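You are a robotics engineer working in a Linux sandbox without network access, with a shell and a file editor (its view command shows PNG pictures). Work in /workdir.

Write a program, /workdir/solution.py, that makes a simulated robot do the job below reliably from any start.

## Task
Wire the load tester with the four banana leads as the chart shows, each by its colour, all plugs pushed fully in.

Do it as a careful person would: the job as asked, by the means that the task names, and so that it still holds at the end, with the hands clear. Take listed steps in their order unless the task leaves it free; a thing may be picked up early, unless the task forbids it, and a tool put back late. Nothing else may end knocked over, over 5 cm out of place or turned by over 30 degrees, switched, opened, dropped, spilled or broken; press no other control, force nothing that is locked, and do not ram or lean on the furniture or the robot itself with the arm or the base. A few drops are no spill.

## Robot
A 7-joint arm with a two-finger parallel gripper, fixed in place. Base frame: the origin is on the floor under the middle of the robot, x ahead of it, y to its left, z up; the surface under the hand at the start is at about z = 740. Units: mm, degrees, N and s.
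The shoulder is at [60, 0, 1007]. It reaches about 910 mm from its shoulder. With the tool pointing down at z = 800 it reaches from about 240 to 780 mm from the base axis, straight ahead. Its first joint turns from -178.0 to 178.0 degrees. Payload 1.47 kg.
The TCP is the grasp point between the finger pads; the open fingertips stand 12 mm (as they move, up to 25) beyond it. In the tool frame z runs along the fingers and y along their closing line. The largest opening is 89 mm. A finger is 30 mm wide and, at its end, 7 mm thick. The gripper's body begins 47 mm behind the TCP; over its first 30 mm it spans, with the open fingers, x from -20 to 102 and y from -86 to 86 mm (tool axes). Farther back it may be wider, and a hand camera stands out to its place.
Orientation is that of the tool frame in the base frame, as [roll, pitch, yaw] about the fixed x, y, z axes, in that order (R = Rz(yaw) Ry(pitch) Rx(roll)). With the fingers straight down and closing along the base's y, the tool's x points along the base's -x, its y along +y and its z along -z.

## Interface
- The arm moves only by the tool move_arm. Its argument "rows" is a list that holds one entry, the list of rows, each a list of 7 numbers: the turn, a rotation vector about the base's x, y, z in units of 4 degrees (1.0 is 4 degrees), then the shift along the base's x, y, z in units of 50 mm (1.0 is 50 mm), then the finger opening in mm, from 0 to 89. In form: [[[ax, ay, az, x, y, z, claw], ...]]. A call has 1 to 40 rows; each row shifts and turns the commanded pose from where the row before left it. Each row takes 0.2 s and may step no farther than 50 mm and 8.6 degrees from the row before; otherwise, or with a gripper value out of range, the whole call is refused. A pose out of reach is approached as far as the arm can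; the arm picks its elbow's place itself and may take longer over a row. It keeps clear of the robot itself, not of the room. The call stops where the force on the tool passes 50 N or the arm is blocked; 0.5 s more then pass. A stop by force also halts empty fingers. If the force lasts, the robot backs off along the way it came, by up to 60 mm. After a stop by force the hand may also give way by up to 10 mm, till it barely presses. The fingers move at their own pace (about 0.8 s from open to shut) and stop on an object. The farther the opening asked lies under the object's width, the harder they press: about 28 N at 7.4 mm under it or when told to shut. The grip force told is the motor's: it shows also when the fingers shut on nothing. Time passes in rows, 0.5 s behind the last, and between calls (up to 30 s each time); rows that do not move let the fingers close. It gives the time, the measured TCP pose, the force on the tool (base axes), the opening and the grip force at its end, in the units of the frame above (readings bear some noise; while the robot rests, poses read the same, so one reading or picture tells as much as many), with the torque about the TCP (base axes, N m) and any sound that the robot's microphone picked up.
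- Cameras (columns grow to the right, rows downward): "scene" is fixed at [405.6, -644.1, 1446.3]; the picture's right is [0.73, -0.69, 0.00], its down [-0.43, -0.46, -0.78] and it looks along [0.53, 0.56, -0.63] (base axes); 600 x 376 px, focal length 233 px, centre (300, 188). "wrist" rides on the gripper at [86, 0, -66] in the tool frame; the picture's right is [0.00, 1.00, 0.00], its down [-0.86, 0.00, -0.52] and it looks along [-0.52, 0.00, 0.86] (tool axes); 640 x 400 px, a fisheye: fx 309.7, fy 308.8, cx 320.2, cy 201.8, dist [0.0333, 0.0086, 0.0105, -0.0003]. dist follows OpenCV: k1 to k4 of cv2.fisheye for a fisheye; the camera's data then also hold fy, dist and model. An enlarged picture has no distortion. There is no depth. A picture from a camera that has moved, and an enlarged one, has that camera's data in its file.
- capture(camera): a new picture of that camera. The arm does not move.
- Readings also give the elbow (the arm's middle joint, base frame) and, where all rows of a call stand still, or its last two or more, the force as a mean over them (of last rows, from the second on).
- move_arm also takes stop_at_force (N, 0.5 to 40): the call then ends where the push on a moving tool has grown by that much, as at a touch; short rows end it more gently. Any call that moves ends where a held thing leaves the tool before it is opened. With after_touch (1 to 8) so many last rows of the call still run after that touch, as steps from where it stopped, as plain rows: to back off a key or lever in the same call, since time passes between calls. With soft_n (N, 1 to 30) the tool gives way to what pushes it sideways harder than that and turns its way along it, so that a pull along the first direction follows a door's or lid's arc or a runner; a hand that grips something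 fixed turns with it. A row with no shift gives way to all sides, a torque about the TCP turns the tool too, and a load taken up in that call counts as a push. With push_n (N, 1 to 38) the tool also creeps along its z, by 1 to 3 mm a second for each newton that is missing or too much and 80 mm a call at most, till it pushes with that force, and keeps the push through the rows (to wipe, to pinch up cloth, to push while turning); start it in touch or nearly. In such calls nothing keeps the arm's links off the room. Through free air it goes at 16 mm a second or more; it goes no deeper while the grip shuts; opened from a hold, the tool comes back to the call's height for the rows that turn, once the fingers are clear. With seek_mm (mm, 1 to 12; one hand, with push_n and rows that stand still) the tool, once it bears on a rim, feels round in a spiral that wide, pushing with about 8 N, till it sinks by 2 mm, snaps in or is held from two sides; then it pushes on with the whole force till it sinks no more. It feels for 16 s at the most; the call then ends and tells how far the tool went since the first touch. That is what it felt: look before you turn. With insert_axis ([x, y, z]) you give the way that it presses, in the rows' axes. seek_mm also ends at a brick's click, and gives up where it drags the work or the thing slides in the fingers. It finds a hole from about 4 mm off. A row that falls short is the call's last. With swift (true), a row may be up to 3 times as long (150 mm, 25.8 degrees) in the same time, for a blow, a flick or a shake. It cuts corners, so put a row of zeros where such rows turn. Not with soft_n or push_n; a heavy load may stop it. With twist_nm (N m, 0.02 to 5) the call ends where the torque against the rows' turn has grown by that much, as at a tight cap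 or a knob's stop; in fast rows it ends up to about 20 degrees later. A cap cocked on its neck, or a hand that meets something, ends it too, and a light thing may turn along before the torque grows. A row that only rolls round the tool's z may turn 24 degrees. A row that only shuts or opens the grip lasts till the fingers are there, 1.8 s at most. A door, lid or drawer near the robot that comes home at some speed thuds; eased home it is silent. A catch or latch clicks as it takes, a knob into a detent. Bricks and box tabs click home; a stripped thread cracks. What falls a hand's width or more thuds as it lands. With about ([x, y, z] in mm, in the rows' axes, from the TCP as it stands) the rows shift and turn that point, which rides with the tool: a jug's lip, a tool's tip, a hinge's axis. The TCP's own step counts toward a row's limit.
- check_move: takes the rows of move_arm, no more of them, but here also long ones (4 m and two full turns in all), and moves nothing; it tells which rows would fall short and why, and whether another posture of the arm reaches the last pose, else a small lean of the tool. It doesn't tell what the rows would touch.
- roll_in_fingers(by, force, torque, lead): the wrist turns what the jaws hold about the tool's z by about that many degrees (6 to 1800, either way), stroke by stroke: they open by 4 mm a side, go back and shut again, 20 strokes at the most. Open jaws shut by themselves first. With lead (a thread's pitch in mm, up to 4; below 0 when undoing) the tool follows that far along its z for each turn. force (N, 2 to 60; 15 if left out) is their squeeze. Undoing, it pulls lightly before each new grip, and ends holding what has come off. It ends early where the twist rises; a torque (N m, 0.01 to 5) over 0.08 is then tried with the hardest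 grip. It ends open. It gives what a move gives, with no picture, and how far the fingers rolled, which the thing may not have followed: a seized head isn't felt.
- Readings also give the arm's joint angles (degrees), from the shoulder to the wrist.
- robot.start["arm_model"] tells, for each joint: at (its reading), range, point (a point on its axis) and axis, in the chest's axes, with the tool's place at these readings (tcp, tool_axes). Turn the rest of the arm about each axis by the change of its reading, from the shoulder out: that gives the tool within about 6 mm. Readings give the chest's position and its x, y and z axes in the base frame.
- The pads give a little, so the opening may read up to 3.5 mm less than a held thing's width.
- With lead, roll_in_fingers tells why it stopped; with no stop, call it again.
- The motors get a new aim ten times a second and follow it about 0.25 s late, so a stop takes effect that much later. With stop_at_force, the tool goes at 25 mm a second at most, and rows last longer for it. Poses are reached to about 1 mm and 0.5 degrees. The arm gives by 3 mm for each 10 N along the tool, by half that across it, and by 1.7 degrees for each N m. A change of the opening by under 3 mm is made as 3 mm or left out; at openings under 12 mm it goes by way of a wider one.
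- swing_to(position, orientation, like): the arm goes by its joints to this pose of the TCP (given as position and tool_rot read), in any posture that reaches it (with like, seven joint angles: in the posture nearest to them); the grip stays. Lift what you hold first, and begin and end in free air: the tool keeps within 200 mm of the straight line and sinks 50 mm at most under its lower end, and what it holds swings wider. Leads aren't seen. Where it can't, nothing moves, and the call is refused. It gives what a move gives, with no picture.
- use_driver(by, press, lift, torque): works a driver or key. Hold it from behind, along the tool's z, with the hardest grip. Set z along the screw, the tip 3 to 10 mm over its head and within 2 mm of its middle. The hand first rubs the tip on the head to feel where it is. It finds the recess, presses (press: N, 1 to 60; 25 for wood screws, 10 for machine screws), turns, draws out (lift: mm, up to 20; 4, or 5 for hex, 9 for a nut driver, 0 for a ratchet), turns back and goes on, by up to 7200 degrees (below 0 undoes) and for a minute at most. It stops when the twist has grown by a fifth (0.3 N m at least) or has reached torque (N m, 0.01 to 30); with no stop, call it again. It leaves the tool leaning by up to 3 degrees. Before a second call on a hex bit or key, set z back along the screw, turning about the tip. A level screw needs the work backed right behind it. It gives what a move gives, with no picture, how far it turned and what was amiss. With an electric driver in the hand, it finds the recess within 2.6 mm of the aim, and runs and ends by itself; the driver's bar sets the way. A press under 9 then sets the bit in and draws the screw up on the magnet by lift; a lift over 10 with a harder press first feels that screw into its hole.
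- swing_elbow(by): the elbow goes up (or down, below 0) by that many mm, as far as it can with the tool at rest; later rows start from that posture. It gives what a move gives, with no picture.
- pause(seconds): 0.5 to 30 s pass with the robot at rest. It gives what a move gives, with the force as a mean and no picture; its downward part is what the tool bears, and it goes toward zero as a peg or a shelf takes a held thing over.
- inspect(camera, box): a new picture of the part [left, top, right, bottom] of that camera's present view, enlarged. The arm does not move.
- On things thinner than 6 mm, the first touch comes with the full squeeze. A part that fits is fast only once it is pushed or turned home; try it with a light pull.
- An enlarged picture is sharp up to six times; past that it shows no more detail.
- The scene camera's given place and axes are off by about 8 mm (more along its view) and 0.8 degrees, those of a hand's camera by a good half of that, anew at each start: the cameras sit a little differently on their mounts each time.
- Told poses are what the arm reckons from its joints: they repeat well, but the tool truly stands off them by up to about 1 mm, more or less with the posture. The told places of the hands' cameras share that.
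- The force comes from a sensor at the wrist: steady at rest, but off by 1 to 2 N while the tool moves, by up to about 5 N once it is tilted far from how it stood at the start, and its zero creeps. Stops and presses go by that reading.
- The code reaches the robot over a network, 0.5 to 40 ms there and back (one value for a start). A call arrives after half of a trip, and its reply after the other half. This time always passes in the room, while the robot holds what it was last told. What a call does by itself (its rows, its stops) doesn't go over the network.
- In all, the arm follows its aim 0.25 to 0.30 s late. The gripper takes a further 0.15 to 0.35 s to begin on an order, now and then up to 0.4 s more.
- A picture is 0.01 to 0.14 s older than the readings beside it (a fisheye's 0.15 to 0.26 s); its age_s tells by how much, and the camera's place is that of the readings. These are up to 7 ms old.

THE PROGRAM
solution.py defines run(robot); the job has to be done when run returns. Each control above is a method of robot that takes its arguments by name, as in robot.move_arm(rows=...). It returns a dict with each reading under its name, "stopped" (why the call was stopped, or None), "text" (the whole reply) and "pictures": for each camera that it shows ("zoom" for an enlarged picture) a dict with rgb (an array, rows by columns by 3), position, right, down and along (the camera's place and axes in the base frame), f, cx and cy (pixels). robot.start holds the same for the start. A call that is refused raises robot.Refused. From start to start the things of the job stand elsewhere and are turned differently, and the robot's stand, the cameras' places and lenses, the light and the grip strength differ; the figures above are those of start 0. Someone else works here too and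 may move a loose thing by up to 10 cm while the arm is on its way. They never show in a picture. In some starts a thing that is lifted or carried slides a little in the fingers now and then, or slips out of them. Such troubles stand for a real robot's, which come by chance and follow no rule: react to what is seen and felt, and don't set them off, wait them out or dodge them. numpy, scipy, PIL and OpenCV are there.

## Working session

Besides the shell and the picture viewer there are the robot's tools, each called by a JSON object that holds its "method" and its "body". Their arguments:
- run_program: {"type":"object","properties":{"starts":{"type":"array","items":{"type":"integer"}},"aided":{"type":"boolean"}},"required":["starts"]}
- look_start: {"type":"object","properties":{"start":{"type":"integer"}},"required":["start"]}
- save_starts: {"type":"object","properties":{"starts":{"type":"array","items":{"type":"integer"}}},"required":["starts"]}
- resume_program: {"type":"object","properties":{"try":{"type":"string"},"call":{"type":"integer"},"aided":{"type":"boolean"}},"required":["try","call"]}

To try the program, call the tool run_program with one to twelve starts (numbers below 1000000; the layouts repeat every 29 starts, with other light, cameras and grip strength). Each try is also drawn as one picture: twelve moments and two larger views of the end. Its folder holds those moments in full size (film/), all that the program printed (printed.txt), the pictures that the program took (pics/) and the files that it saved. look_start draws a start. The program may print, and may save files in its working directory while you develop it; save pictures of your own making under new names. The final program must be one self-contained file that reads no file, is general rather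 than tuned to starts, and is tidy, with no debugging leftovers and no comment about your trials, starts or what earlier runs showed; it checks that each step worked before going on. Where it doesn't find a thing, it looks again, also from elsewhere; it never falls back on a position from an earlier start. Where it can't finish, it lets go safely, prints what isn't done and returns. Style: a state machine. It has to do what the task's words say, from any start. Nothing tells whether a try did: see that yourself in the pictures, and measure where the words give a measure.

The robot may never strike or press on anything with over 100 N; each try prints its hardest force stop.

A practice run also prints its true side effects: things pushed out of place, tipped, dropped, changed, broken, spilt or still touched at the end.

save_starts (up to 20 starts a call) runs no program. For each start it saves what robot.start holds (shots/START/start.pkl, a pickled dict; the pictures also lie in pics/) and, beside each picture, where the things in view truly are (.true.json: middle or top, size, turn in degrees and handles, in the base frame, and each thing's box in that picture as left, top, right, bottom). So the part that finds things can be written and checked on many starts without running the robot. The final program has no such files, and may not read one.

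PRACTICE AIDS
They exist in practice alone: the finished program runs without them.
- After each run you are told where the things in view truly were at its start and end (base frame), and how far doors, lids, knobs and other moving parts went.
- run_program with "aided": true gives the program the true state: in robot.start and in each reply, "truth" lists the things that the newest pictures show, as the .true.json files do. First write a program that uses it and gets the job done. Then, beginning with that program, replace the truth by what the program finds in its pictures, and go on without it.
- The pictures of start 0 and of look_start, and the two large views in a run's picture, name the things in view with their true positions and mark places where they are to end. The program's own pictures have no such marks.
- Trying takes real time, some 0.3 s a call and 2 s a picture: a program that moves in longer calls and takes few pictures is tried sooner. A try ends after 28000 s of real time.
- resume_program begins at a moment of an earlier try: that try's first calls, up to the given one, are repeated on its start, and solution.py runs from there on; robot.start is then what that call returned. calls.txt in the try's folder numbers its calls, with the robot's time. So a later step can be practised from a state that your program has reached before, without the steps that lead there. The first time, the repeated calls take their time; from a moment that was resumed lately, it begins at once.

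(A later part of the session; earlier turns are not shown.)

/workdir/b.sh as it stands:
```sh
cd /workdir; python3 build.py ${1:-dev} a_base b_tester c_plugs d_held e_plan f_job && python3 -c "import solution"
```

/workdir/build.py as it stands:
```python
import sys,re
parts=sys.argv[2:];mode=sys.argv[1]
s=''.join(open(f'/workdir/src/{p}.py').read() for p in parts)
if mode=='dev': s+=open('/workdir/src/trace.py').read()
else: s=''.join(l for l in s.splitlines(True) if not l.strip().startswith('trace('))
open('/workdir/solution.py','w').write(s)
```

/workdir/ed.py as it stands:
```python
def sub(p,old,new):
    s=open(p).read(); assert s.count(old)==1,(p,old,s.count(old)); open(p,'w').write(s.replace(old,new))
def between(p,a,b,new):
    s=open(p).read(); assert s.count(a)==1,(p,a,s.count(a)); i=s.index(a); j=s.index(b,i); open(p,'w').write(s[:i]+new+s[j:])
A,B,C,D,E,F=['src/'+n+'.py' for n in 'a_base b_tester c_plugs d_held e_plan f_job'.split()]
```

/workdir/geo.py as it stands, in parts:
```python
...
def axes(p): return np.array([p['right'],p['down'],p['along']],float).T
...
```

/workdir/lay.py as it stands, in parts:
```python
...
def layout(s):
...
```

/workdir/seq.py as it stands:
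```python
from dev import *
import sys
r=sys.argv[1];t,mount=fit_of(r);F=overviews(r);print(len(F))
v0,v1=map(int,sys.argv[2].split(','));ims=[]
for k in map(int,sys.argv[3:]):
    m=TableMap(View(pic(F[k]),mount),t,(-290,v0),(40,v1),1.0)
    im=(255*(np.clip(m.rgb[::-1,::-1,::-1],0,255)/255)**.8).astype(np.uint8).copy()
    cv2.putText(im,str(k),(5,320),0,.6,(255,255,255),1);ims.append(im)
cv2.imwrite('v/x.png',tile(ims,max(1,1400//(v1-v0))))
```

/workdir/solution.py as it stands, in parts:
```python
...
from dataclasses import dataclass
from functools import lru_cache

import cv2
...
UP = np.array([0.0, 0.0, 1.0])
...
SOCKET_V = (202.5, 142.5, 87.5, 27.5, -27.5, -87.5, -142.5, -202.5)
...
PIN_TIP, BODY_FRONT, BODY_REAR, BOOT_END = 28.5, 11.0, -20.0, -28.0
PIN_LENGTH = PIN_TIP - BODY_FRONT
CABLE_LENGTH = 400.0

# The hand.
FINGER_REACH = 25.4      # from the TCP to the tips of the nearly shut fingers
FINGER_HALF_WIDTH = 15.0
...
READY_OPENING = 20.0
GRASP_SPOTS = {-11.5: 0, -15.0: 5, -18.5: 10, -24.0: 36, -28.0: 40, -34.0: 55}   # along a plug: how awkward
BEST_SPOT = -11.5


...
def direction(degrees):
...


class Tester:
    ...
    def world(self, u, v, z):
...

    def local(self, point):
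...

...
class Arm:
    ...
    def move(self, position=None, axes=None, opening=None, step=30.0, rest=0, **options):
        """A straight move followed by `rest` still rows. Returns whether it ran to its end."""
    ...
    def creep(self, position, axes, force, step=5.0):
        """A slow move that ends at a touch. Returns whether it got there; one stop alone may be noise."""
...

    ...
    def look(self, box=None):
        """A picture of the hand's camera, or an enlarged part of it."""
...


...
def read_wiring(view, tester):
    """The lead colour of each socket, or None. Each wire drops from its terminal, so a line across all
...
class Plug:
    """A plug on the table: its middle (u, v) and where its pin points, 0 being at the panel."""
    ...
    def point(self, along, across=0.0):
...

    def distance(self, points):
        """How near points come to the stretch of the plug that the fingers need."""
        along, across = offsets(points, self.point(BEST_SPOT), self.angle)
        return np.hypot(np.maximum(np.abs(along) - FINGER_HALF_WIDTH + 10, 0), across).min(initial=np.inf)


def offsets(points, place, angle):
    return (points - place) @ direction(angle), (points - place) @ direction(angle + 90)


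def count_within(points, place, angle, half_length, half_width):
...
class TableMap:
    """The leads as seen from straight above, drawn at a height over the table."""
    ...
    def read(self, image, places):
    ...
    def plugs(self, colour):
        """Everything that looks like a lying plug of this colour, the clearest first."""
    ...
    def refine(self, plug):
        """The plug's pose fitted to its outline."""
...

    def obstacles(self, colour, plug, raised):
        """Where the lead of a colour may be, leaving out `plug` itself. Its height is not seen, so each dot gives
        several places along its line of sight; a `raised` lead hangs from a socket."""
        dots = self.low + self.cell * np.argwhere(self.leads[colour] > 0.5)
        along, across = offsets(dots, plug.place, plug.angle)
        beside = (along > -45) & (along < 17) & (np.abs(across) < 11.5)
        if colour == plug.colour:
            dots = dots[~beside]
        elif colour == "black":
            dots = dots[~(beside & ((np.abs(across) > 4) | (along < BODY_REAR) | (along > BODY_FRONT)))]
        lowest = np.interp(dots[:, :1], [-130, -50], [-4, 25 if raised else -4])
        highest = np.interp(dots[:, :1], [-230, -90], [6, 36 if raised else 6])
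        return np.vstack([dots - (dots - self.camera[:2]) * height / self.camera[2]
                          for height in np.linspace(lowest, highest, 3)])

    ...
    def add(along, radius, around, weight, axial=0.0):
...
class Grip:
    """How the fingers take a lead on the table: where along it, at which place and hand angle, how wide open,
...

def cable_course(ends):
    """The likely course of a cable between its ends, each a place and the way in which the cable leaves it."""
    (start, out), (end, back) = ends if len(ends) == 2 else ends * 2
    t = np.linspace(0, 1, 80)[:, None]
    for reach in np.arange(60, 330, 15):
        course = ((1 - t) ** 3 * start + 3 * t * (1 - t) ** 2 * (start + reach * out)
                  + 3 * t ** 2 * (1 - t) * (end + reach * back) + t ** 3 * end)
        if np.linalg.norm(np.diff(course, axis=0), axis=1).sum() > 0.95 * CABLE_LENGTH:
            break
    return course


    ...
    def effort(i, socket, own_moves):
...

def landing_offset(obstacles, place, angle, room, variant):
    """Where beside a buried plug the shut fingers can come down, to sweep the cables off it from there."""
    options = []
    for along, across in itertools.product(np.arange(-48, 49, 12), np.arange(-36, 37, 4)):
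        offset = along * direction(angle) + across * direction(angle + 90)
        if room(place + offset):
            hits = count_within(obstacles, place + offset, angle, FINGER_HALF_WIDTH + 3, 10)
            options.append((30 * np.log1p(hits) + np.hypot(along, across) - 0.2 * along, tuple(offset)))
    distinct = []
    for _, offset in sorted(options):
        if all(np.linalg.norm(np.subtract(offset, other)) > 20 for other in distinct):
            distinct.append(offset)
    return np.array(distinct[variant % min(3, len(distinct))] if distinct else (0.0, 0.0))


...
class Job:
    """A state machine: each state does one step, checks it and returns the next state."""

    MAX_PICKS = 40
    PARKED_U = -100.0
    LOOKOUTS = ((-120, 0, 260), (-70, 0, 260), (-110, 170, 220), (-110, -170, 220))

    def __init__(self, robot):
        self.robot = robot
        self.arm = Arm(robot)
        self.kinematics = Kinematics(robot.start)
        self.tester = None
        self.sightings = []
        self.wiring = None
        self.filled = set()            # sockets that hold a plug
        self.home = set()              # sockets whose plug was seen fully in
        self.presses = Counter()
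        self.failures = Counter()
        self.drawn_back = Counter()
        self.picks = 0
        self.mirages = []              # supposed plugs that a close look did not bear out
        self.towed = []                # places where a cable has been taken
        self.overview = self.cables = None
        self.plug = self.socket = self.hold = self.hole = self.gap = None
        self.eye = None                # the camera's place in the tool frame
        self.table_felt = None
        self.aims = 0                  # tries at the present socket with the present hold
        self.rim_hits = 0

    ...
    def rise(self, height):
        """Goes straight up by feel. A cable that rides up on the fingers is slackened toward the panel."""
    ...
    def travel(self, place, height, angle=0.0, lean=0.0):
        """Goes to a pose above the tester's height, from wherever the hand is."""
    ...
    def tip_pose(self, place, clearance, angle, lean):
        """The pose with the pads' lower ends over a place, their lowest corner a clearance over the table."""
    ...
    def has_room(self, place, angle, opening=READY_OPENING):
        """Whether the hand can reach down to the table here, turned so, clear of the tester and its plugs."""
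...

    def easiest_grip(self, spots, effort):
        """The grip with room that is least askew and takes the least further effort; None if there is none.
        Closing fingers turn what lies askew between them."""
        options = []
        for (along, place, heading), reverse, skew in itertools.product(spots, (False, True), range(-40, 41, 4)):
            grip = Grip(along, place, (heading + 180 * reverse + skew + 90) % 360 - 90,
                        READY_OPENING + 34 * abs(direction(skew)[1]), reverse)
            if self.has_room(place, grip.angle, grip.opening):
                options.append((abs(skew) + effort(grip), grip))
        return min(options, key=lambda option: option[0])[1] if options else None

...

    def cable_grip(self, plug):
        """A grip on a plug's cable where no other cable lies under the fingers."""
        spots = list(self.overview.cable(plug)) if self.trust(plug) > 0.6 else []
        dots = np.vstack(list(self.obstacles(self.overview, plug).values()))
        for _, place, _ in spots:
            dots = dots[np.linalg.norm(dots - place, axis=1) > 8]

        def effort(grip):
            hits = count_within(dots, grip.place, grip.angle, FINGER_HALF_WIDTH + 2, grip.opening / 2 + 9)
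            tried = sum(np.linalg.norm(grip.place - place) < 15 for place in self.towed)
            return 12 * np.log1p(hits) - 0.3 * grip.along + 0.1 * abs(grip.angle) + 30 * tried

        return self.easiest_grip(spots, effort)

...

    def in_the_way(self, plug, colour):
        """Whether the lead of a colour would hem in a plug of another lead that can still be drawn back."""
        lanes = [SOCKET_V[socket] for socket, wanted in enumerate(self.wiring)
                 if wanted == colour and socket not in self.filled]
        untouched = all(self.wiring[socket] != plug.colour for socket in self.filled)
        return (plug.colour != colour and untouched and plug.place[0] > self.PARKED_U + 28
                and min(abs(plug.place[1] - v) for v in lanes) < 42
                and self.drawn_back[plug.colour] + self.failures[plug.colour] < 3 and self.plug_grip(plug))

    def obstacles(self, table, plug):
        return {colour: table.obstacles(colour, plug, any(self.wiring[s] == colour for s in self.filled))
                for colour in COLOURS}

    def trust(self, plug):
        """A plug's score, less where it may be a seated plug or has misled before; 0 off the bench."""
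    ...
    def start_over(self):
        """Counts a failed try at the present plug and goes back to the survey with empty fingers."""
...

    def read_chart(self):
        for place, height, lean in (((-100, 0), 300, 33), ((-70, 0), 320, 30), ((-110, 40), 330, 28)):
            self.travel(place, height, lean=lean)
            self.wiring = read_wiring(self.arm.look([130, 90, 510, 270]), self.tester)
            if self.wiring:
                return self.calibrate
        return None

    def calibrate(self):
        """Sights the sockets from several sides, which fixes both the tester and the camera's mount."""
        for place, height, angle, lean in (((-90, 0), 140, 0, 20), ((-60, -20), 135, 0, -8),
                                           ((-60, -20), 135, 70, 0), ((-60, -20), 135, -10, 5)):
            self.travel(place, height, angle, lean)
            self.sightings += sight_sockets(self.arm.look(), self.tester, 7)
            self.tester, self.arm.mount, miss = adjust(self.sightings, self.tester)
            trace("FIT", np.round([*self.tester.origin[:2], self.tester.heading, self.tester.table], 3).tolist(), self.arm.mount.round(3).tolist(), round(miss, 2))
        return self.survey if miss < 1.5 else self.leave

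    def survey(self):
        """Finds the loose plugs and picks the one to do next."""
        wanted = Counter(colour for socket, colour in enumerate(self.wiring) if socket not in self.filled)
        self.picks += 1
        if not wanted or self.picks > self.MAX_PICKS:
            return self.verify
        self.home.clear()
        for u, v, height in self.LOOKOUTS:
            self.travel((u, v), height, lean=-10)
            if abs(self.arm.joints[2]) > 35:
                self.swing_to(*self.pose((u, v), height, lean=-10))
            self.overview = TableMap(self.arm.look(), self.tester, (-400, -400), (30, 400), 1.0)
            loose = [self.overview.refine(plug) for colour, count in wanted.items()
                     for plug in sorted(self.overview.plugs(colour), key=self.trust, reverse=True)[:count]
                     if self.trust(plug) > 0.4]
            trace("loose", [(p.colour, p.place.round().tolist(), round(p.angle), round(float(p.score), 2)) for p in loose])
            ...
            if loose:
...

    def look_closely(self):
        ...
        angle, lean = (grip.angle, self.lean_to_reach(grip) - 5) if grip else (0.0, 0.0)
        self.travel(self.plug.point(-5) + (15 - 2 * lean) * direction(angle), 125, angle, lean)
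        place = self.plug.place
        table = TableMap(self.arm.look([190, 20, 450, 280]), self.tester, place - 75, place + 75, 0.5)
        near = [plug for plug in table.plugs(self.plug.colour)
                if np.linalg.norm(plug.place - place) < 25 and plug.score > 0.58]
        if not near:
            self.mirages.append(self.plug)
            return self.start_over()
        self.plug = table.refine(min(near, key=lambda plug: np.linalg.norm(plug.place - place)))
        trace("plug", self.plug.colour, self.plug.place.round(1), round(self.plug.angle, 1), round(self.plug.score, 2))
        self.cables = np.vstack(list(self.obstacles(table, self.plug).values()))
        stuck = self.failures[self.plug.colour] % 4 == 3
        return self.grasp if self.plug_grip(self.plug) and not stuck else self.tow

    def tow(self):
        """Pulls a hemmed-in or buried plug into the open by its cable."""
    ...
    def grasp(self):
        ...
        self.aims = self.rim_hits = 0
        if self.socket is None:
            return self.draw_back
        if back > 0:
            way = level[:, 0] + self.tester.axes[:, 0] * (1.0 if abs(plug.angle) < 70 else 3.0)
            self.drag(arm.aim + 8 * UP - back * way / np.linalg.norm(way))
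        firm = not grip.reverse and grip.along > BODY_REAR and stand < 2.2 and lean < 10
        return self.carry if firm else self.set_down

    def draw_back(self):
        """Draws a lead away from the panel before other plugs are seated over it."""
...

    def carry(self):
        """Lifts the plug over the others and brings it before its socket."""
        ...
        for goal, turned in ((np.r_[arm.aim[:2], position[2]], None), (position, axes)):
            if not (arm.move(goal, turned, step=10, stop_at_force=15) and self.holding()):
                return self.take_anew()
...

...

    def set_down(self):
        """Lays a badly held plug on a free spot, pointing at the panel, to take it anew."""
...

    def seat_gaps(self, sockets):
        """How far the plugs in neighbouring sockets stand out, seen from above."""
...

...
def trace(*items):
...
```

View /workdir/v/x.png

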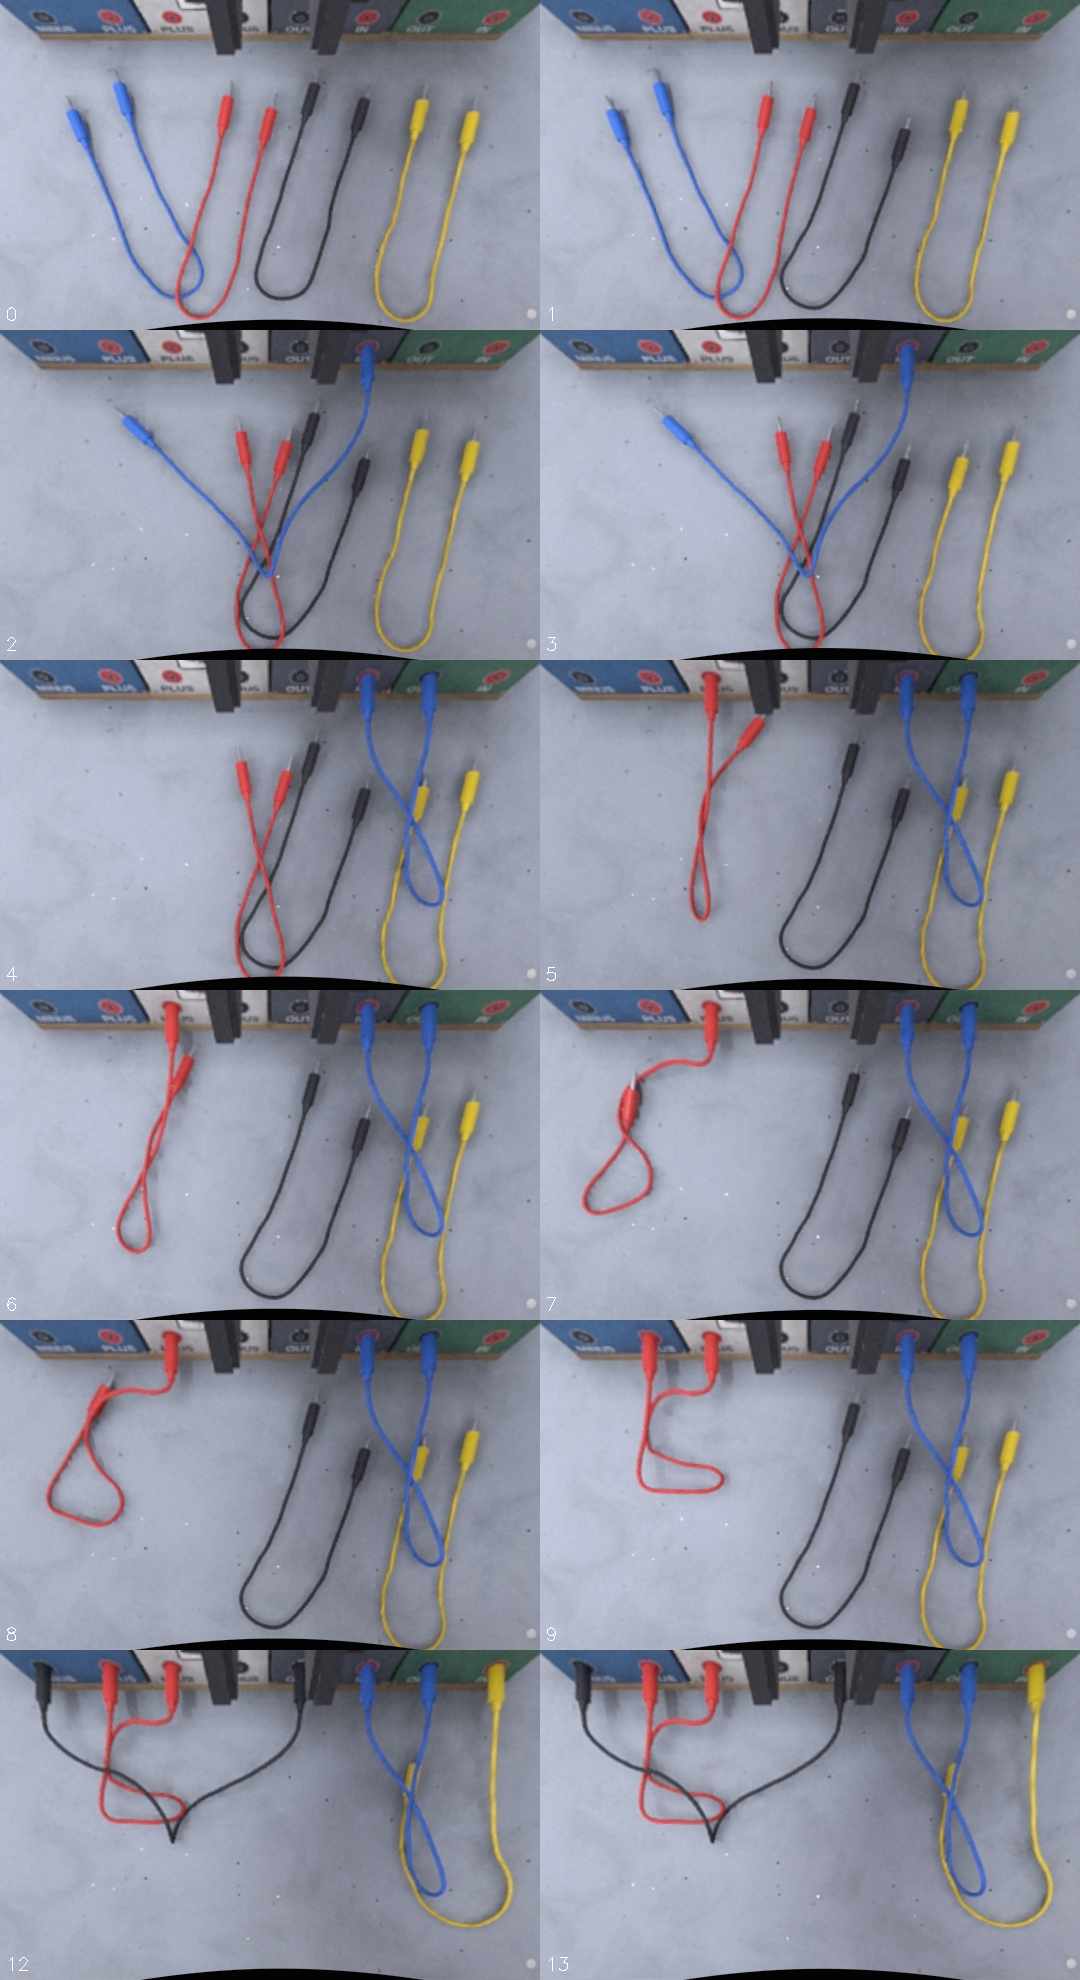

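```bash
cd /workdir && grep -h "^chart" runs/01[3-9]*/log.txt | sed 's/.*): //' | tr '\n' ' '; cat > e3.py <<'E'
from ed import *
sub(A,'CABLE_LENGTH = 400.0\n','LANE = 36.0              # the room that a lying plug needs to either side\n')
sub(A,'from functools import lru_cache\n','')
between(C,'    def distance(self, points):','def offsets(','''    def outline(self):
        return np.array([self.point(along, side * half) for side in (-1, 1)
                         for along, half in ((BOOT_END, 3), (BODY_REAR, 6), (-5, 6), (BODY_FRONT, 6), (PIN_TIP, 2))])


''')
sub(A,'\nBEST_SPOT = -11.5','')
between(E,'def cable_course(','def landing_offset(','''def make_way(lanes, sockets):
    """Where the loose plugs have to lie, so that a lead in these sockets buries none of them. `lanes` gives each
    plug's v by (colour, number); they keep their order, and a lead goes to one side as a whole."""
    edges = [SOCKET_V[socket] for socket in sockets]
    moved = {}
    for side in (-1, 1):
        limit = max(side * edge for edge in edges)
        for key in sorted(lanes, key=lambda key: side * lanes[key]):
            middle = np.mean([v for other, v in lanes.items() if other[0] == key[0]])
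            if (middle > np.mean(edges)) == (side > 0):
                limit = max(limit + LANE, side * lanes[key])
                moved[key] = side * limit
    return moved


def next_lead(loose, wiring, filled, failures):
    """The colour to do next, in the order that needs the least moving aside, and the lanes for the other plugs.
    A begun lead is finished first, as its seated end springs the loose one toward the panel."""
    options = []
    for order in itertools.permutations(sorted({plug.colour for plug in loose})):
        lanes = {(plug.colour, i): plug.place[1] for i, plug in enumerate(loose)}
        cost, stages = 60.0 * failures[order[0]], []
        for place, colour in enumerate(order):
            others = {key: v for key, v in lanes.items() if key[0] != colour}
            lanes = make_way(others, [socket for socket, wanted in enumerate(wiring) if wanted == colour])
            cost += sum(abs(lanes[key] - v) for key, v in others.items())
            cost += 400.0 * place * any(wiring[socket] == colour for socket in filled)
            stages.append({i: v for (_, i), v in lanes.items()})
        options.append((cost, order[0], stages[0]))
    return min(options, key=lambda option: option[0])[1:]


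def first_move(plugs, sockets):
    """Which of a lead's loose plugs goes to which of its empty sockets first. Its cable should not come to lie
    over the other plug, cross it closely, or drag it far."""
    def harm(move):
        plug, socket = move
        cost = 0.001 * abs(SOCKET_V[socket] - plug.place[1])
        for other in plugs:
            if other is not plug:
                side = np.sign(plug.place[1] - other.place[1])
                span = side * (SOCKET_V[socket] - other.place[1])
                cost += np.interp(span, [-330, -200, -120, -25, 25, 48, 200, 330], [2, 0.5, 2, 3, 3, 0, 0, 1.5])
                cost += 0.4 * any(side * (rest - socket) < 0 for rest in sockets)
        return cost

    return min(itertools.product(plugs, sockets), key=harm)


''')
between(F,'    def easiest_grip(self','    def cable_grip(','''    def easiest_grip(self, plug, spots, effort):
        """The grip with room that is least askew and takes the least further effort; None if there is none.
        Closing fingers turn what lies askew between them."""
        neighbours = np.reshape([other.outline() for other in self.loose
                                 if other.colour != plug.colour or np.linalg.norm(other.place - plug.place) > 9],
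                                (-1, 2))
        options = []
        for (along, place, heading), reverse, skew in itertools.product(spots, (False, True), range(-40, 41, 4)):
            grip = Grip(along, place, (heading + 180 * reverse + skew + 90) % 360 - 90,
                        READY_OPENING + 34 * abs(direction(skew)[1]), reverse)
            if self.has_room(place, grip.angle, grip.opening) and not count_within(
                    neighbours, place, grip.angle, FINGER_HALF_WIDTH + 1, grip.opening / 2 + 7):
                options.append((abs(skew) + effort(grip), grip))
        return min(options, key=lambda option: option[0])[1] if options else None

    def plug_grip(self, plug):
        return self.easiest_grip(plug, [(along, plug.point(along), plug.angle) for along in GRASP_SPOTS],
                                 lambda grip: 36 * grip.reverse + GRASP_SPOTS[grip.along])

''')
sub(F,'return self.easiest_grip(spots, effort)','return self.easiest_grip(plug, spots, effort)')
between(F,'    def in_the_way(self','    def obstacles(self','''    def choose(self, loose):
        """Sets the next plug and its socket, or the lane to which it has to make way."""
        colour, lanes = next_lead(loose, self.wiring, self.filled, self.failures)
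        empty = [socket for socket, wanted in enumerate(self.wiring) if wanted == colour and socket not in self.filled]
        self.plug, self.socket = first_move([plug for plug in loose if plug.colour == colour], empty)
        self.lane = None
        middle = np.mean([SOCKET_V[socket] for socket in empty])
        trace("plan", colour, self.socket, [(loose[i].colour, round(loose[i].place[1]), round(v)) for i, v in lanes.items()])
        for i, v in sorted(lanes.items(), key=lambda item: -abs(item[1] - middle)):
            plug = loose[i]
            hemmed = plug.place[0] > -48 and any(abs(v - SOCKET_V[socket]) < LANE + 8 for socket in empty)
            free = abs(v) < 270 and all(abs(v - SOCKET_V[socket]) > LANE - 8 for socket in self.filled)
            tries = self.moved_aside[plug.colour] + self.failures[plug.colour]
            if (abs(v - plug.place[1]) > 8 or hemmed) and free and tries < 5:
                self.plug, self.lane = plug, v + 6 * np.sign(v - middle)
                return

''')
between(F,'            loose = [self.overview.refine(plug)','        return self.verify\n\n    def look_closely','''            self.loose = [self.overview.refine(plug) for colour, count in wanted.items()
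                          for plug in sorted(self.overview.plugs(colour), key=self.trust, reverse=True)[:count]
                          if self.trust(plug) > 0.4]
            trace("loose", [(p.colour, p.place.round().tolist(), round(p.angle), round(float(p.score), 2)) for p in self.loose])
            within_reach = [plug for plug in self.loose if self.plug_grip(plug) or self.cable_grip(plug)]
            if within_reach:
                self.choose(within_reach)
                return self.look_closely
''')
between(F,'        self.travel(self.plug.point(-5) + (15','        self.plug = table.refine(min(near','''        place = self.plug.place
        for aside in (0, 35, -35):
            spot = self.plug.point(-5) + (15 - 2 * lean) * direction(angle) + aside * direction(angle + 90)
            self.travel(spot, 125, angle, lean)
            table = TableMap(self.arm.look([190, 20, 450, 280]), self.tester, place - 75, place + 75, 0.5)
            near = [plug for plug in table.plugs(self.plug.colour)
                    if np.linalg.norm(plug.place - place) < 25 and plug.score > 0.58]
            if near:
                break
        else:
            self.mirages.append(self.plug)
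            return self.start_over()
        self.loose = [plug for plug in self.loose if plug is not self.plug]
''')
sub(F,'''        if self.socket is None:
            return self.draw_back
''','''        if self.lane is not None:
            self.moved_aside[plug.colour] += 1
''')
sub(F,'''        firm = not grip.reverse and grip.along > BODY_REAR and stand < 2.2 and lean < 10
        return self.carry if firm else self.set_down
''','''        firm = not grip.reverse and grip.along > BODY_REAR and stand < 2.2 and lean < 10
        return self.carry if firm and self.lane is None else self.set_down
''')
between(F,'    def draw_back(self):','    def carry(self):','')
sub(F,'    PARKED_U = -100.0\n','')
sub(F,'self.drawn_back = Counter()','self.moved_aside = Counter()')
sub(F,'''        self.plug = self.socket = self.hold = self.hole = self.gap = None
''','''        self.loose = []
        self.plug = self.socket = self.lane = self.hold = self.hole = self.gap = None
''')
sub(F,'arm.move(goal, turned, step=10, stop_at_force=15)','arm.move(goal, turned, step=10, stop_at_force=25)')
between(F,'    def set_down(self):','    def seat_gaps(','''    def free_spot(self, here, reverse):
        """Where, and with the hand turned how, the held plug is best laid down."""
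        dots = np.vstack(list(self.obstacles(self.overview, self.plug).values()))
        other_end = [SOCKET_V[socket] for socket in self.filled if self.wiring[socket] == self.plug.colour]
        spots = []
        for u, v, angle in itertools.product(range(-170, -79, 15), range(-275, 276, 5), (0, 20, -12)):
            turned = (angle + 180 * reverse + 90) % 360 - 90
            spot = np.array([u, v], float)
            if np.linalg.norm(spot - here) < 150 and self.has_room(spot, turned) and self.has_room(spot, angle):
                cost = 0.4 * np.linalg.norm(spot - here) + abs(angle)
                cost += 25 * np.log1p(count_within(dots, spot + 8 * direction(angle), angle, 32, 21))
                cost += max(0.0, np.linalg.norm(self.tester.world(u, v, 0.0)) - 720)
                cost += sum(np.interp(abs(v - end), [30, 70, 260, 320], [60, 0, 0, 200]) for end in other_end)
                cost += 0.0 if self.lane is None else 8 * abs(v - self.lane)
                spots.append((cost, u, v, turned))
        _, u, v, turned = min(spots, default=(0, min(here[0], -90), here[1], 175 * reverse))
        trace("SET DOWN", u, v, turned, "" if self.lane is None else "aside")
        return np.array([u, v]), turned

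    def set_down(self):
        """Lays a plug that is in the way, or badly held, on a free spot with its pin toward the panel."""
        arm = self.arm
        reverse = self.hold.axes[0, 0] > 0
        here = self.tester.local(arm.position)[:2]
        spot, turned = self.free_spot(here, reverse)
        lean = np.clip(np.degrees(np.arcsin(self.hold.axes[2, 0])) * (-1 if reverse else 1), 0, 13)
        if here[0] > -60:
            arm.move(arm.aim - 10 * self.tester.axes[:, 0], step=10)
        clearance = 55 if self.lane is None else 20
        self.rise(clearance + FINGER_REACH)
        arm.move(*self.tip_pose(spot, clearance, turned, lean), step=10, stop_at_force=10)
        low = self.tip_pose(spot, 1.0, turned, lean)[0]
        arm.creep(np.r_[arm.aim[:2], low[2]], arm.aim_axes, force=3, step=4)
        arm.move(arm.position + UP, opening=READY_OPENING, rest=4)
        return self.survey

''')
# free_spot is a helper: move it above the states
s=open(F).read();i=s.index('    def free_spot(');j=s.index('    def set_down(');blk=s[i:j];s=s[:i]+s[j:]
s=s.replace('    def obstacles(self, table, plug):',blk+'    def obstacles(self, table, plug):');open(F,'w').write(s)
between(F,'    def read_chart(self):','    def calibrate(','''    def read_chart(self):
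        for place, height, lean in (((-100, 0), 300, 39), ((-100, 0), 300, 33), ((-60, 30), 330, 38),
                                    ((-110, -30), 280, 46), ((-70, 0), 320, 28)):
            self.travel(place, height, lean=lean)
            self.wiring = read_wiring(self.arm.look([130, 90, 510, 270]), self.tester)
            if self.wiring:
                return self.calibrate
        return None

''')
E
python3 e3.py && sh b.sh && python3 lint.py && cat > t14.py <<'E'
from lay import *
import solution,time
W=['black','red','red','yellow','black','blue','blue','yellow']
for s in range(19):
    h,L=layout(s);P=[Plug(c,p+[-8,8],a,1) for c,p,a in L];filled=set();out=''
    while P:
        c,lanes=next_lead(P,W,filled,Counter())
        for i,v in lanes.items():
            if abs(v-P[i].place[1])>8: out+='[%s%d>%d]'%(P[i].colour[:3],P[i].place[1],v);P[i].place[1]=v
        p,k=first_move([p for p in P if p.colour==c],[k for k in range(8) if W[k]==c and k not in filled])
        out+=' %s%d>%d'%(c[:3],p.place[1],k);filled.add(k);P=[q for q in P if q is not p]
    print(s,out)
E
python3 t14.py
```

```text
22}) 9}) 12}) 18}) 11}) 8}) 22}) 18}) 19}) 9}) 18}) 2}) chart Counter() 1}) 19}) 12}) 9}) long lines: []
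0 [yel-137>-178][yel-189>-214][bla-64>-51] blu224>5 blu173>6 red94>1 red43>2 bla-13>0 bla-51>4 yel-178>3 yel-214>7
1 [bla-102>-51][bla-51>-15] blu214>5 blu166>6 red67>1 red18>2 bla-15>0 bla-51>4 yel-180>3 yel-232>7
2  blu198>5 blu153>6 red127>1 red75>2 bla0>0 bla-51>4 yel-195>7 yel-246>3
3 [yel-142>-178][yel-193>-214][bla-84>-51][bla-34>-15][red8>20] blu200>5 blu155>6 red51>1 red20>2 bla-15>0 bla-51>4 yel-178>3 yel-214>7
4  red64>1 red19>2[bla-101>-51][bla-49>-15] blu228>5 blu188>6 bla-15>0 bla-51>4 yel-171>3 yel-222>7
5 [yel-164>-178][bla-124>-51][bla-72>-15] blu185>5 blu130>6 red72>1 red24>2 bla-15>0 bla-51>4 yel-178>3 yel-215>7
6  red96>1 red45>2[blu175>238][blu227>274] bla3>0 bla-48>4 yel-148>7 yel-104>3 blu238>6 blu274>5
7 [yel-151>-178][yel-200>-214][bla-85>-51][bla-33>-15] blu204>5 blu154>6 red90>1 red37>2 bla-15>0 bla-51>4 yel-178>3 yel-214>7
8 [yel-142>-178][bla-105>-51][bla-53>-15] blu174>5 blu128>6 red119>1 red67>2 bla-15>0 bla-51>4 yel-178>7
9 [yel-137>-178][yel-186>-214] blu163>5 blu106>6 red120>1 red65>2 bla0>0 bla-52>4 yel-178>3 yel-214>7
10 [yel-135>-178][yel-185>-214][bla-47>-15] blu181>5 blu131>6 red65>1 red20>2 bla-15>0 bla-56>4 yel-178>3 yel-214>7
11 [bla-85>-51][bla-34>-15][red12>20] blu208>5 blu162>6 red63>1 red20>2 bla-15>0 bla-51>4 yel-184>3 yel-235>7
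12  red73>1 red34>2[blu190>238][blu240>274] bla-21>4 bla-70>0 yel-169>7 yel-118>3 blu238>6 blu274>5
13  red75>1 red26>2[blu188>238][blu238>274] bla-52>4 bla-104>0 blu238>6 blu274>5 yel-200>7 yel-251>3
14 [yel-153>-178][bla-108>-51][bla-56>-15] blu192>5 blu139>6 red68>1 red16>2 bla-15>0 bla-51>4 yel-178>7
15 [bla-78>-51][bla-30>-15] blu232>5 blu180>6 red112>1 red66>2 bla-15>0 bla-51>4 yel-193>3 yel-245>7
16 [blu161>178] red52>1 red1>2[bla-104>-51][bla-52>-15] blu210>5 blu178>6 bla-15>0 bla-51>4 yel-200>7 yel-247>3
17 [yel-135>-178][yel-182>-214][bla-107>-51][bla-59>-15] blu193>5 blu141>6 red69>1 red18>2 bla-15>0 bla-51>4 yel-178>3 yel-214>7
18  blu220>5 blu174>6 red123>1 red73>2 bla-7>0 bla-56>4 yel-171>3 yel-223>7
```

```bash
cd /workdir && python3 - <<'E'
from ed import *
sub(E,'''            others = {key: v for key, v in lanes.items() if key[0] != colour}
            lanes = make_way(others, [socket for socket, wanted in enumerate(wiring) if wanted == colour])
''','''            sockets = [socket for socket, wanted in enumerate(wiring) if wanted == colour]
            others = {key: v for key, v in lanes.items() if key[0] != colour}
            cost += sum(5 * max(0.0, abs(v - SOCKET_V[socket]) - 340)
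                        for key, v in lanes.items() if key[0] == colour for socket in sockets)
            lanes = make_way(others, sockets)
''')
E
sh b.sh; python3 t14.py | sed -n '5p;7p;13,14p;17p'
```

```text
4  red64>1 red19>2[bla-101>-51][bla-49>-15] blu228>5 blu188>6 bla-15>0 bla-51>4 yel-171>3 yel-222>7
6 [yel-104>-178][yel-148>-214] blu227>5 blu175>6 red96>1 red45>2 bla3>0 bla-48>4 yel-178>3 yel-214>7
12 [yel-118>-178][yel-169>-214][bla-70>-51] blu240>5 blu190>6 red73>1 red34>2 bla-21>0 bla-51>4 yel-178>3 yel-214>7
13 [bla-104>-51][bla-52>-15] blu238>5 blu188>6 red75>1 red26>2 bla-15>0 bla-51>4 yel-200>7 yel-251>3
16 [bla-104>-51][bla-52>-15][red1>20] blu210>5 blu161>6 red52>1 red20>2 bla-15>0 bla-51>4 yel-200>7 yel-247>3
```

{"method": "run_program", "body": {"starts": [3,5,16,6]}}

```text
start 3: the program ran to its end; ended at 768 s after 521 calls; force stops 0; side effects: none; picture: runs/020_start3/film.png
truly, at the start (base frame, mm): blue banana lead middle [334.0, 279.0, 743.0]; blue banana plug middle [355.0, 399.0, 746.0], turned 157.0 degrees; blue banana plug middle [406.0, 385.0, 746.0], turned 152.0 degrees; red banana lead middle [376.0, 220.0, 744.0]; red banana plug middle [470.0, 302.0, 746.0], turned 124.0 degrees; red banana plug middle [492.0, 264.0, 746.0], turned 121.0 degrees; black banana lead middle [444.0, 171.0, 743.0]; black banana plug middle [540.0, 251.0, 746.0], turned 118.0 degrees; black banana plug middle [564.0, 205.0, 746.0], turned 118.0 degrees; yellow banana lead middle [514.0, 76.0, 743.0]; yellow banana plug middle [604.0, 163.0, 746.0], turned 122.0 degrees; yellow banana plug middle [632.0, 118.0, 746.0], turned 122.0 degrees
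truly, at the end (base frame, mm): blue banana lead middle [545.0, 145.0, 769.0]; blue banana plug middle [604.0, 251.0, 780.0], turned 135.0 degrees; blue banana plug middle [642.0, 212.0, 780.0], turned -44.0 degrees; red banana lead middle [372.0, 319.0, 763.0]; red banana plug middle [441.0, 413.0, 780.0], turned -45.0 degrees; red banana plug middle [480.0, 374.0, 780.0], turned -45.0 degrees; black banana lead middle [404.0, 300.0, 764.0]; black banana plug middle [399.0, 456.0, 780.0], turned 135.0 degrees; black banana plug middle [561.0, 293.0, 780.0], turned 135.0 degrees; yellow banana lead middle [528.0, 176.0, 762.0]; yellow banana plug middle [522.0, 332.0, 780.0], turned 135.0 degrees; yellow banana plug middle [685.0, 169.0, 780.0], turned 135.0 degrees; wiring chart middle [640.0, 483.0, 873.0], turned -45.0 degrees
All eight plugs are fully in.

start 5: the program ran to its end; ended at 643 s after 437 calls; force stops 0; side effects: none; picture: runs/020_start5/film.png
truly, at the start (base frame, mm): blue banana lead middle [346.0, -23.0, 744.0]; blue banana plug middle [465.0, 37.0, 746.0], turned 111.0 degrees; blue banana plug middle [462.0, -18.0, 746.0], turned 103.0 degrees; red banana lead middle [377.0, -67.0, 743.0]; red banana plug middle [503.0, -76.0, 746.0], turned 73.0 degrees; red banana plug middle [485.0, -124.0, 746.0], turned 83.0 degrees; black banana lead middle [357.0, -241.0, 743.0]; black banana plug middle [480.0, -220.0, 746.0], turned 88.0 degrees; black banana plug middle [478.0, -272.0, 746.0], turned 88.0 degrees; yellow banana lead middle [343.0, -363.0, 743.0]; yellow banana plug middle [457.0, -312.0, 746.0], turned 102.0 degrees; yellow banana plug middle [468.0, -363.0, 746.0], turned 102.0 degrees;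 red scrap tray middle [383.0, -550.0, 755.0], turned -90.0 degrees; orange relay middle [398.0, -685.0, 831.0], turned 90.0 degrees
truly, at the end (base frame, mm): blue banana lead middle [441.0, -286.0, 768.0]; blue banana plug middle [554.0, -250.0, 780.0], turned 90.0 degrees; blue banana plug middle [554.0, -304.0, 780.0], turned -90.0 degrees; red banana lead middle [434.0, -41.0, 760.0]; red banana plug middle [554.0, -19.0, 780.0], turned 90.0 degrees; red banana plug middle [554.0, -74.0, 780.0], turned 90.0 degrees; black banana lead middle [447.0, -74.0, 764.0]; black banana plug middle [554.0, 40.0, 780.0], turned 90.0 degrees; black banana plug middle [554.0, -189.0, 780.0], turned 90.0 degrees; yellow banana lead middle [448.0, -248.0, 762.0]; yellow banana plug middle [554.0, -135.0, 780.0], turned 90.0 degrees; yellow banana plug middle [554.0, -365.0, 780.0], turned 90.0 degrees; wiring chart middle [744.0, -181.0, 873.0], turned -90.0 degrees
All eight plugs are fully in.

start 16: the program ran to its end; ended at 656 s after 449 calls; force stops 0; side effects: none; picture: runs/020_start16/film.png
truly, at the start (base frame, mm): blue banana lead middle [433.0, 262.0, 743.0]; blue banana plug middle [459.0, 384.0, 746.0], turned 156.0 degrees; blue banana plug middle [507.0, 363.0, 746.0], turned 156.0 degrees; red banana lead middle [502.0, 148.0, 743.0]; red banana plug middle [557.0, 260.0, 746.0], turned 142.0 degrees; red banana plug middle [598.0, 228.0, 746.0], turned 142.0 degrees; black banana lead middle [599.0, 94.0, 743.0]; black banana plug middle [654.0, 207.0, 746.0], turned 142.0 degrees; black banana plug middle [695.0, 175.0, 746.0], turned 142.0 degrees; yellow banana lead middle [720.0, -40.0, 743.0]; yellow banana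 plug middle [739.0, 84.0, 746.0], turned 159.0 degrees; yellow banana plug middle [788.0, 66.0, 746.0], turned 159.0 degrees; brass thumb nut middle [221.0, 398.0, 752.0], turned 135.0 degrees; orange terminal plug middle [276.0, 481.0, 759.0], turned 135.0 degrees; brass thumb nut middle [179.0, 441.0, 752.0], turned 135.0 degrees; blue capacitor middle [317.0, 522.0, 772.0], turned 135.0 degrees
truly, at the end (base frame, mm): blue banana lead middle [635.0, 129.0, 770.0]; blue banana plug middle [710.0, 215.0, 780.0], turned 135.0 degrees; blue banana plug middle [748.0, 176.0, 780.0], turned -45.0 degrees; red banana lead middle [477.0, 278.0, 760.0]; red banana plug middle [547.0, 378.0, 780.0], turned 135.0 degrees; red banana plug middle [586.0, 339.0, 780.0], turned 135.0 degrees; black banana lead middle [536.0, 275.0, 769.0]; black banana plug middle [667.0, 258.0, 780.0], turned 135.0 degrees; black banana plug middle [505.0, 420.0, 780.0], turned 135.0 degrees; yellow banana lead middle [622.0, 174.0, 775.0]; yellow banana plug middle [791.0, 134.0, 780.0], turned 134.0 degrees; yellow banana plug middle [628.0, 296.0, 780.0], turned 135.0 degrees; wiring chart middle [793.0, 410.0, 873.0], turned -45.0 degrees
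All eight plugs are fully in.

start 6: the program ran to its end; ended at 685 s after 458 calls; force stops 0; side effects: none; picture: runs/020_start6/film.png
truly, at the start (base frame, mm): blue banana lead middle [323.0, 355.0, 743.0]; blue banana plug middle [401.0, 452.0, 746.0], turned 129.0 degrees; blue banana plug middle [434.0, 412.0, 746.0], turned 129.0 degrees; red banana lead middle [430.0, 228.0, 743.0]; red banana plug middle [477.0, 344.0, 746.0], turned 146.0 degrees; red banana plug middle [521.0, 315.0, 746.0], turned 146.0 degrees; black banana lead middle [506.0, 190.0, 743.0]; black banana plug middle [566.0, 300.0, 746.0], turned 139.0 degrees; black banana plug middle [605.0, 265.0, 746.0], turned 139.0 degrees; yellow banana lead middle [484.0, 111.0, 744.0]; yellow banana plug middle [591.0, 174.0, 746.0], turned 115.0 degrees; yellow banana plug middle [607.0, 128.0, 746.0], turned 108.0 degrees; brass thumb nut middle [151.0, 469.0, 752.0], turned 135.0 degrees; brass thumb nut middle [108.0, 511.0, 752.0], turned 135.0 degrees; orange terminal plug middle [205.0, 552.0, 759.0], turned 135.0 degrees; blue capacitor middle [246.0, 593.0, 772.0], turned 135.0 degrees
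truly, at the end (base frame, mm): blue banana lead middle [580.0, 184.0, 770.0]; blue banana plug middle [639.0, 286.0, 780.0], turned 135.0 degrees; blue banana plug middle [678.0, 247.0, 780.0], turned -45.0 degrees; red banana lead middle [407.0, 348.0, 760.0]; red banana plug middle [476.0, 449.0, 780.0], turned 135.0 degrees; red banana plug middle [515.0, 410.0, 780.0], turned 135.0 degrees; black banana lead middle [439.0, 335.0, 764.0]; black banana plug middle [434.0, 491.0, 780.0], turned 135.0 degrees; black banana plug middle [596.0, 328.0, 780.0], turned 135.0 degrees; yellow banana lead middle [564.0, 211.0, 762.0]; yellow banana plug middle [558.0, 367.0, 780.0], turned 135.0 degrees; yellow banana plug middle [720.0, 205.0, 780.0], turned 135.0 degrees; wiring chart middle [715.0, 486.0, 873.0], turned -45.0 degrees
All eight plugs are fully in.
```

```bash
cd /workdir; cp solution.py solution_020.py; python3 sm.py runs/020_* | cut -c1-240; grep -h "^chart" runs/020*/log.txt | sed 's/.*): //' | tr '\n' ' '; python3 seq.py runs/020_start3 -270,270 0 5 6 7 8 9 10 11 12
```

```text
--- 020_start16
red(-79,1)7° s-0.0 SET DOWN -95 20 0 aside 
bla(-54,-54)8° s0.1 SET DOWN -80 -10 0 aside 
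red(-85,52)7° s0.3 SET DOWN -95 70 0 aside 
bla(-48,-106)7° s0.3 SET DOWN -80 -45 0 aside 
blu(-67,210)20° s0.2 h[-0.8 0.3 0]0.92 f0.6 snap >5 home 17.2 19 
blu(-50,146)41° s0.2 h[-1.2 0.2 0]0.91 f0.8 snap >6 home 17.1 21 
red(-84,70)6° s0.1 h[-0.6 0.2 -0]0.93 f1.4 snap >1 home 17.1 21 
red(-75,14)-22° sw(0,0) s-0.0 h[-1.5 0.1 -0]0.81 f0.7 snap >2 home 17.1 21 
bla(-70,-8)16° s0.4 h[-1.7 0.2 -0]0.86 f0.4 snap >4 home 17.0 19 
yel(-81,-200)24° s0.3 h[-2.0 0.0 0]0.84 f0.8 snap >7 home 17.1 21 RESYNC RESYNC 
yel(-46,-254)10° s0.6 h[-2.4 0.4 0]0.83 f-0.0 snap >3 home 16.9 20 
bla(-48,-46)23° sw(0,0) s0.2 h[1.9 0.1 0]0.85 f0.9 snap >0 home 17.4 24 
seats 0:0.25/-0.25 1:-0.5/0.5 2:0.0/-0.25 3:0.0/1.0 4:0.75/0.5 5:0.0/1.25 6:0.0/-1.0 7:-0.75/0.0
--- 020_start3
red(-67,44)-11° s-0.1 SET DOWN -80 60 0 aside 
red(-78,1)-14° s-0.2 SET DOWN -95 25 0 aside 
yel(-84,-201)-13° s-0.3 SET DOWN -95 -220 0 aside 
bla(-54,-42)-17° s-0.6 SET DOWN -80 -5 0 aside 
yel(-71,-150)-13° s-0.3 SET DOWN -80 -185 0 aside 
bla(-70,-92)-17° s-0.4 SET DOWN -80 -45 0 aside 
blu(-80,194)22° s-0.2 h[-1.0 0.2 1]0.88 f1.0 snap >5 home 16.8 19 
red(-78,42)17° sw(0,0) s-0.0 SET DOWN -80 70 20 aside 
red(-82,8)-12° @-28.0 o25 sw(13,-0) s2.3 SET DOWN -80 35 20 aside 
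blu(-63,130)55° s-0.4 h[0.1 -0.2 1]0.88 f1.1 snap >6 home 17.0 22 
red(-77,73)44° s-0.2 h[-0.3 0.0 0]0.9 f1.8 snap >1 home 17.1 21 
red(-54,38)-51° o38 s-1.2 h[2.1 0.1 2]0.84 f2.6 snap >2 home 16.9 23 
bla(-77,-13)-20° s-0.5 h[-0.8 0.0 1]0.88 f2.1 snap >0 home 16.8 20 
bla(-72,-45)-51° o32 s-0.9 h[0.1 0.1 1]0.89 f2.0 snap >4 home 16.9 22 
yel(-68,-186)-7° s-0.4 h[-0.5 0.2 1]0.78 f1.9 snap >3 home 17.0 20 
yel(-87,-224)-25° s-0.5 h[-1.3 0.1 0]0.93 f0.4 snap >7 home 17.3 20 
seats 0:-0.25/-0.75 1:-0.75/0.0 2:0.5/0.0 3:-0.25/0.75 4:0.25/-0.25 5:-0.5/0.75 6:1.25/0.5 7:0.5/1.0
--- 020_start5
yel(-96,-200)12° s0.0 SET DOWN -110 -220 0 aside 
bla(-84,-57)-1° s-0.1 SET DOWN -95 -10 0 aside 
yel(-106,-150)12° s-0.1 SET DOWN -125 -185 0 aside 
bla(-86,-110)-1° s-0.1 SET DOWN -95 -45 0 aside 
blu(-98,200)21° s-0.2 h[-0.7 0.5 0]0.92 f1.0 snap >5 home 17.1 23 
blu(-99,131)57° sw(-7,4) s0.0 h[-0.4 0.6 -1]0.89 f1.8 snap >6 home 17.0 21 
red(-63,84)-13° s-0.4 h[-0.4 0.5 0]0.95 f2.1 snap >1 home 17.0 22 
red(-77,35)-18° s-0.3 h[-0.6 0.7 0]0.81 f1.5 snap >2 home 17.0 20 
bla(-83,-10)6° s-0.2 h[-1.4 0.7 0]0.87 f1.4 snap >0 home 17.2 21 
bla(-81,-46)-54° o29 s-0.4 h[-0.6 0.5 1]0.89 f1.6 snap >4 home 17.0 21 
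yel(-114,-184)-1° s-0.1 h[-0.8 0.6 0]0.87 f1.5 snap >3 home 16.8 22 
yel(-99,-226)-21° s-0.3 h[-1.1 0.1 -0]0.93 f0.9 snap >7 home 17.1 20 
seats 0:-0.25/-0.75 1:-0.75/0.0 2:1.0/-0.25 3:0.0/1.0 4:-0.25/-1.25 5:-0.75/0.0 6:0.75/-0.25 7:0.0/0.75
--- 020_start6
yel(-144,-176)-27° s-0.7 SET DOWN -155 -220 0 aside 
bla(-51,-26)5° s-0.9 SET DOWN -80 -10 0 aside 
red(-73,17)11° s1.7 SET DOWN -80 30 0 aside 
yel(-121,-131)-15° s-0.6 SET DOWN -140 -185 0 aside 
bla(-48,-78)4° s-0.9 SET DOWN -80 -45 0 aside 
blu(-60,198)-6° o22 s-0.8 h[-0.4 0.8 1]0.91 f1.6 snap >5 home 17.0 22 
blu(-63,132)45° s-0.9 h[-0.7 0.4 1]0.91 f1.4 snap >6 home 17.0 19 
red(-82,68)11° s-1.1 h[-0.9 0.5 0]0.93 f1.1 snap >1 home 17.1 20 
red(-63,27)-15° s-0.9 h[-0.4 0.8 1]0.84 f1.4 snap >2 home 17.1 21 
bla(-68,-9)10° s-1.0 h[-0.8 0.6 0]0.88 f2.0 snap >0 home 17.0 19 
bla(-65,-46)-50° o34 s-1.4 h[1.1 0.5 1]0.9 f1.7 snap >4 home 17.1 21 
yel(-128,-187)-14° s-0.7 h[-0.8 0.6 1]0.86 f1.3 snap >3 home 17.0 21 
yel(-142,-224)-60° o29 s-1.2 h[-0.4 0.8 2]0.92 f1.5 snap >7 home 16.9 24 
seats 0:0.25/-0.25 1:-0.25/0.75 2:0.75/-0.25 3:-0.25/0.75 4:0.5/-0.25 5:0.0/0.75 6:0.75/0.25 7:0.0/0.75
19}) 22}) 18}) 18}) 16
```

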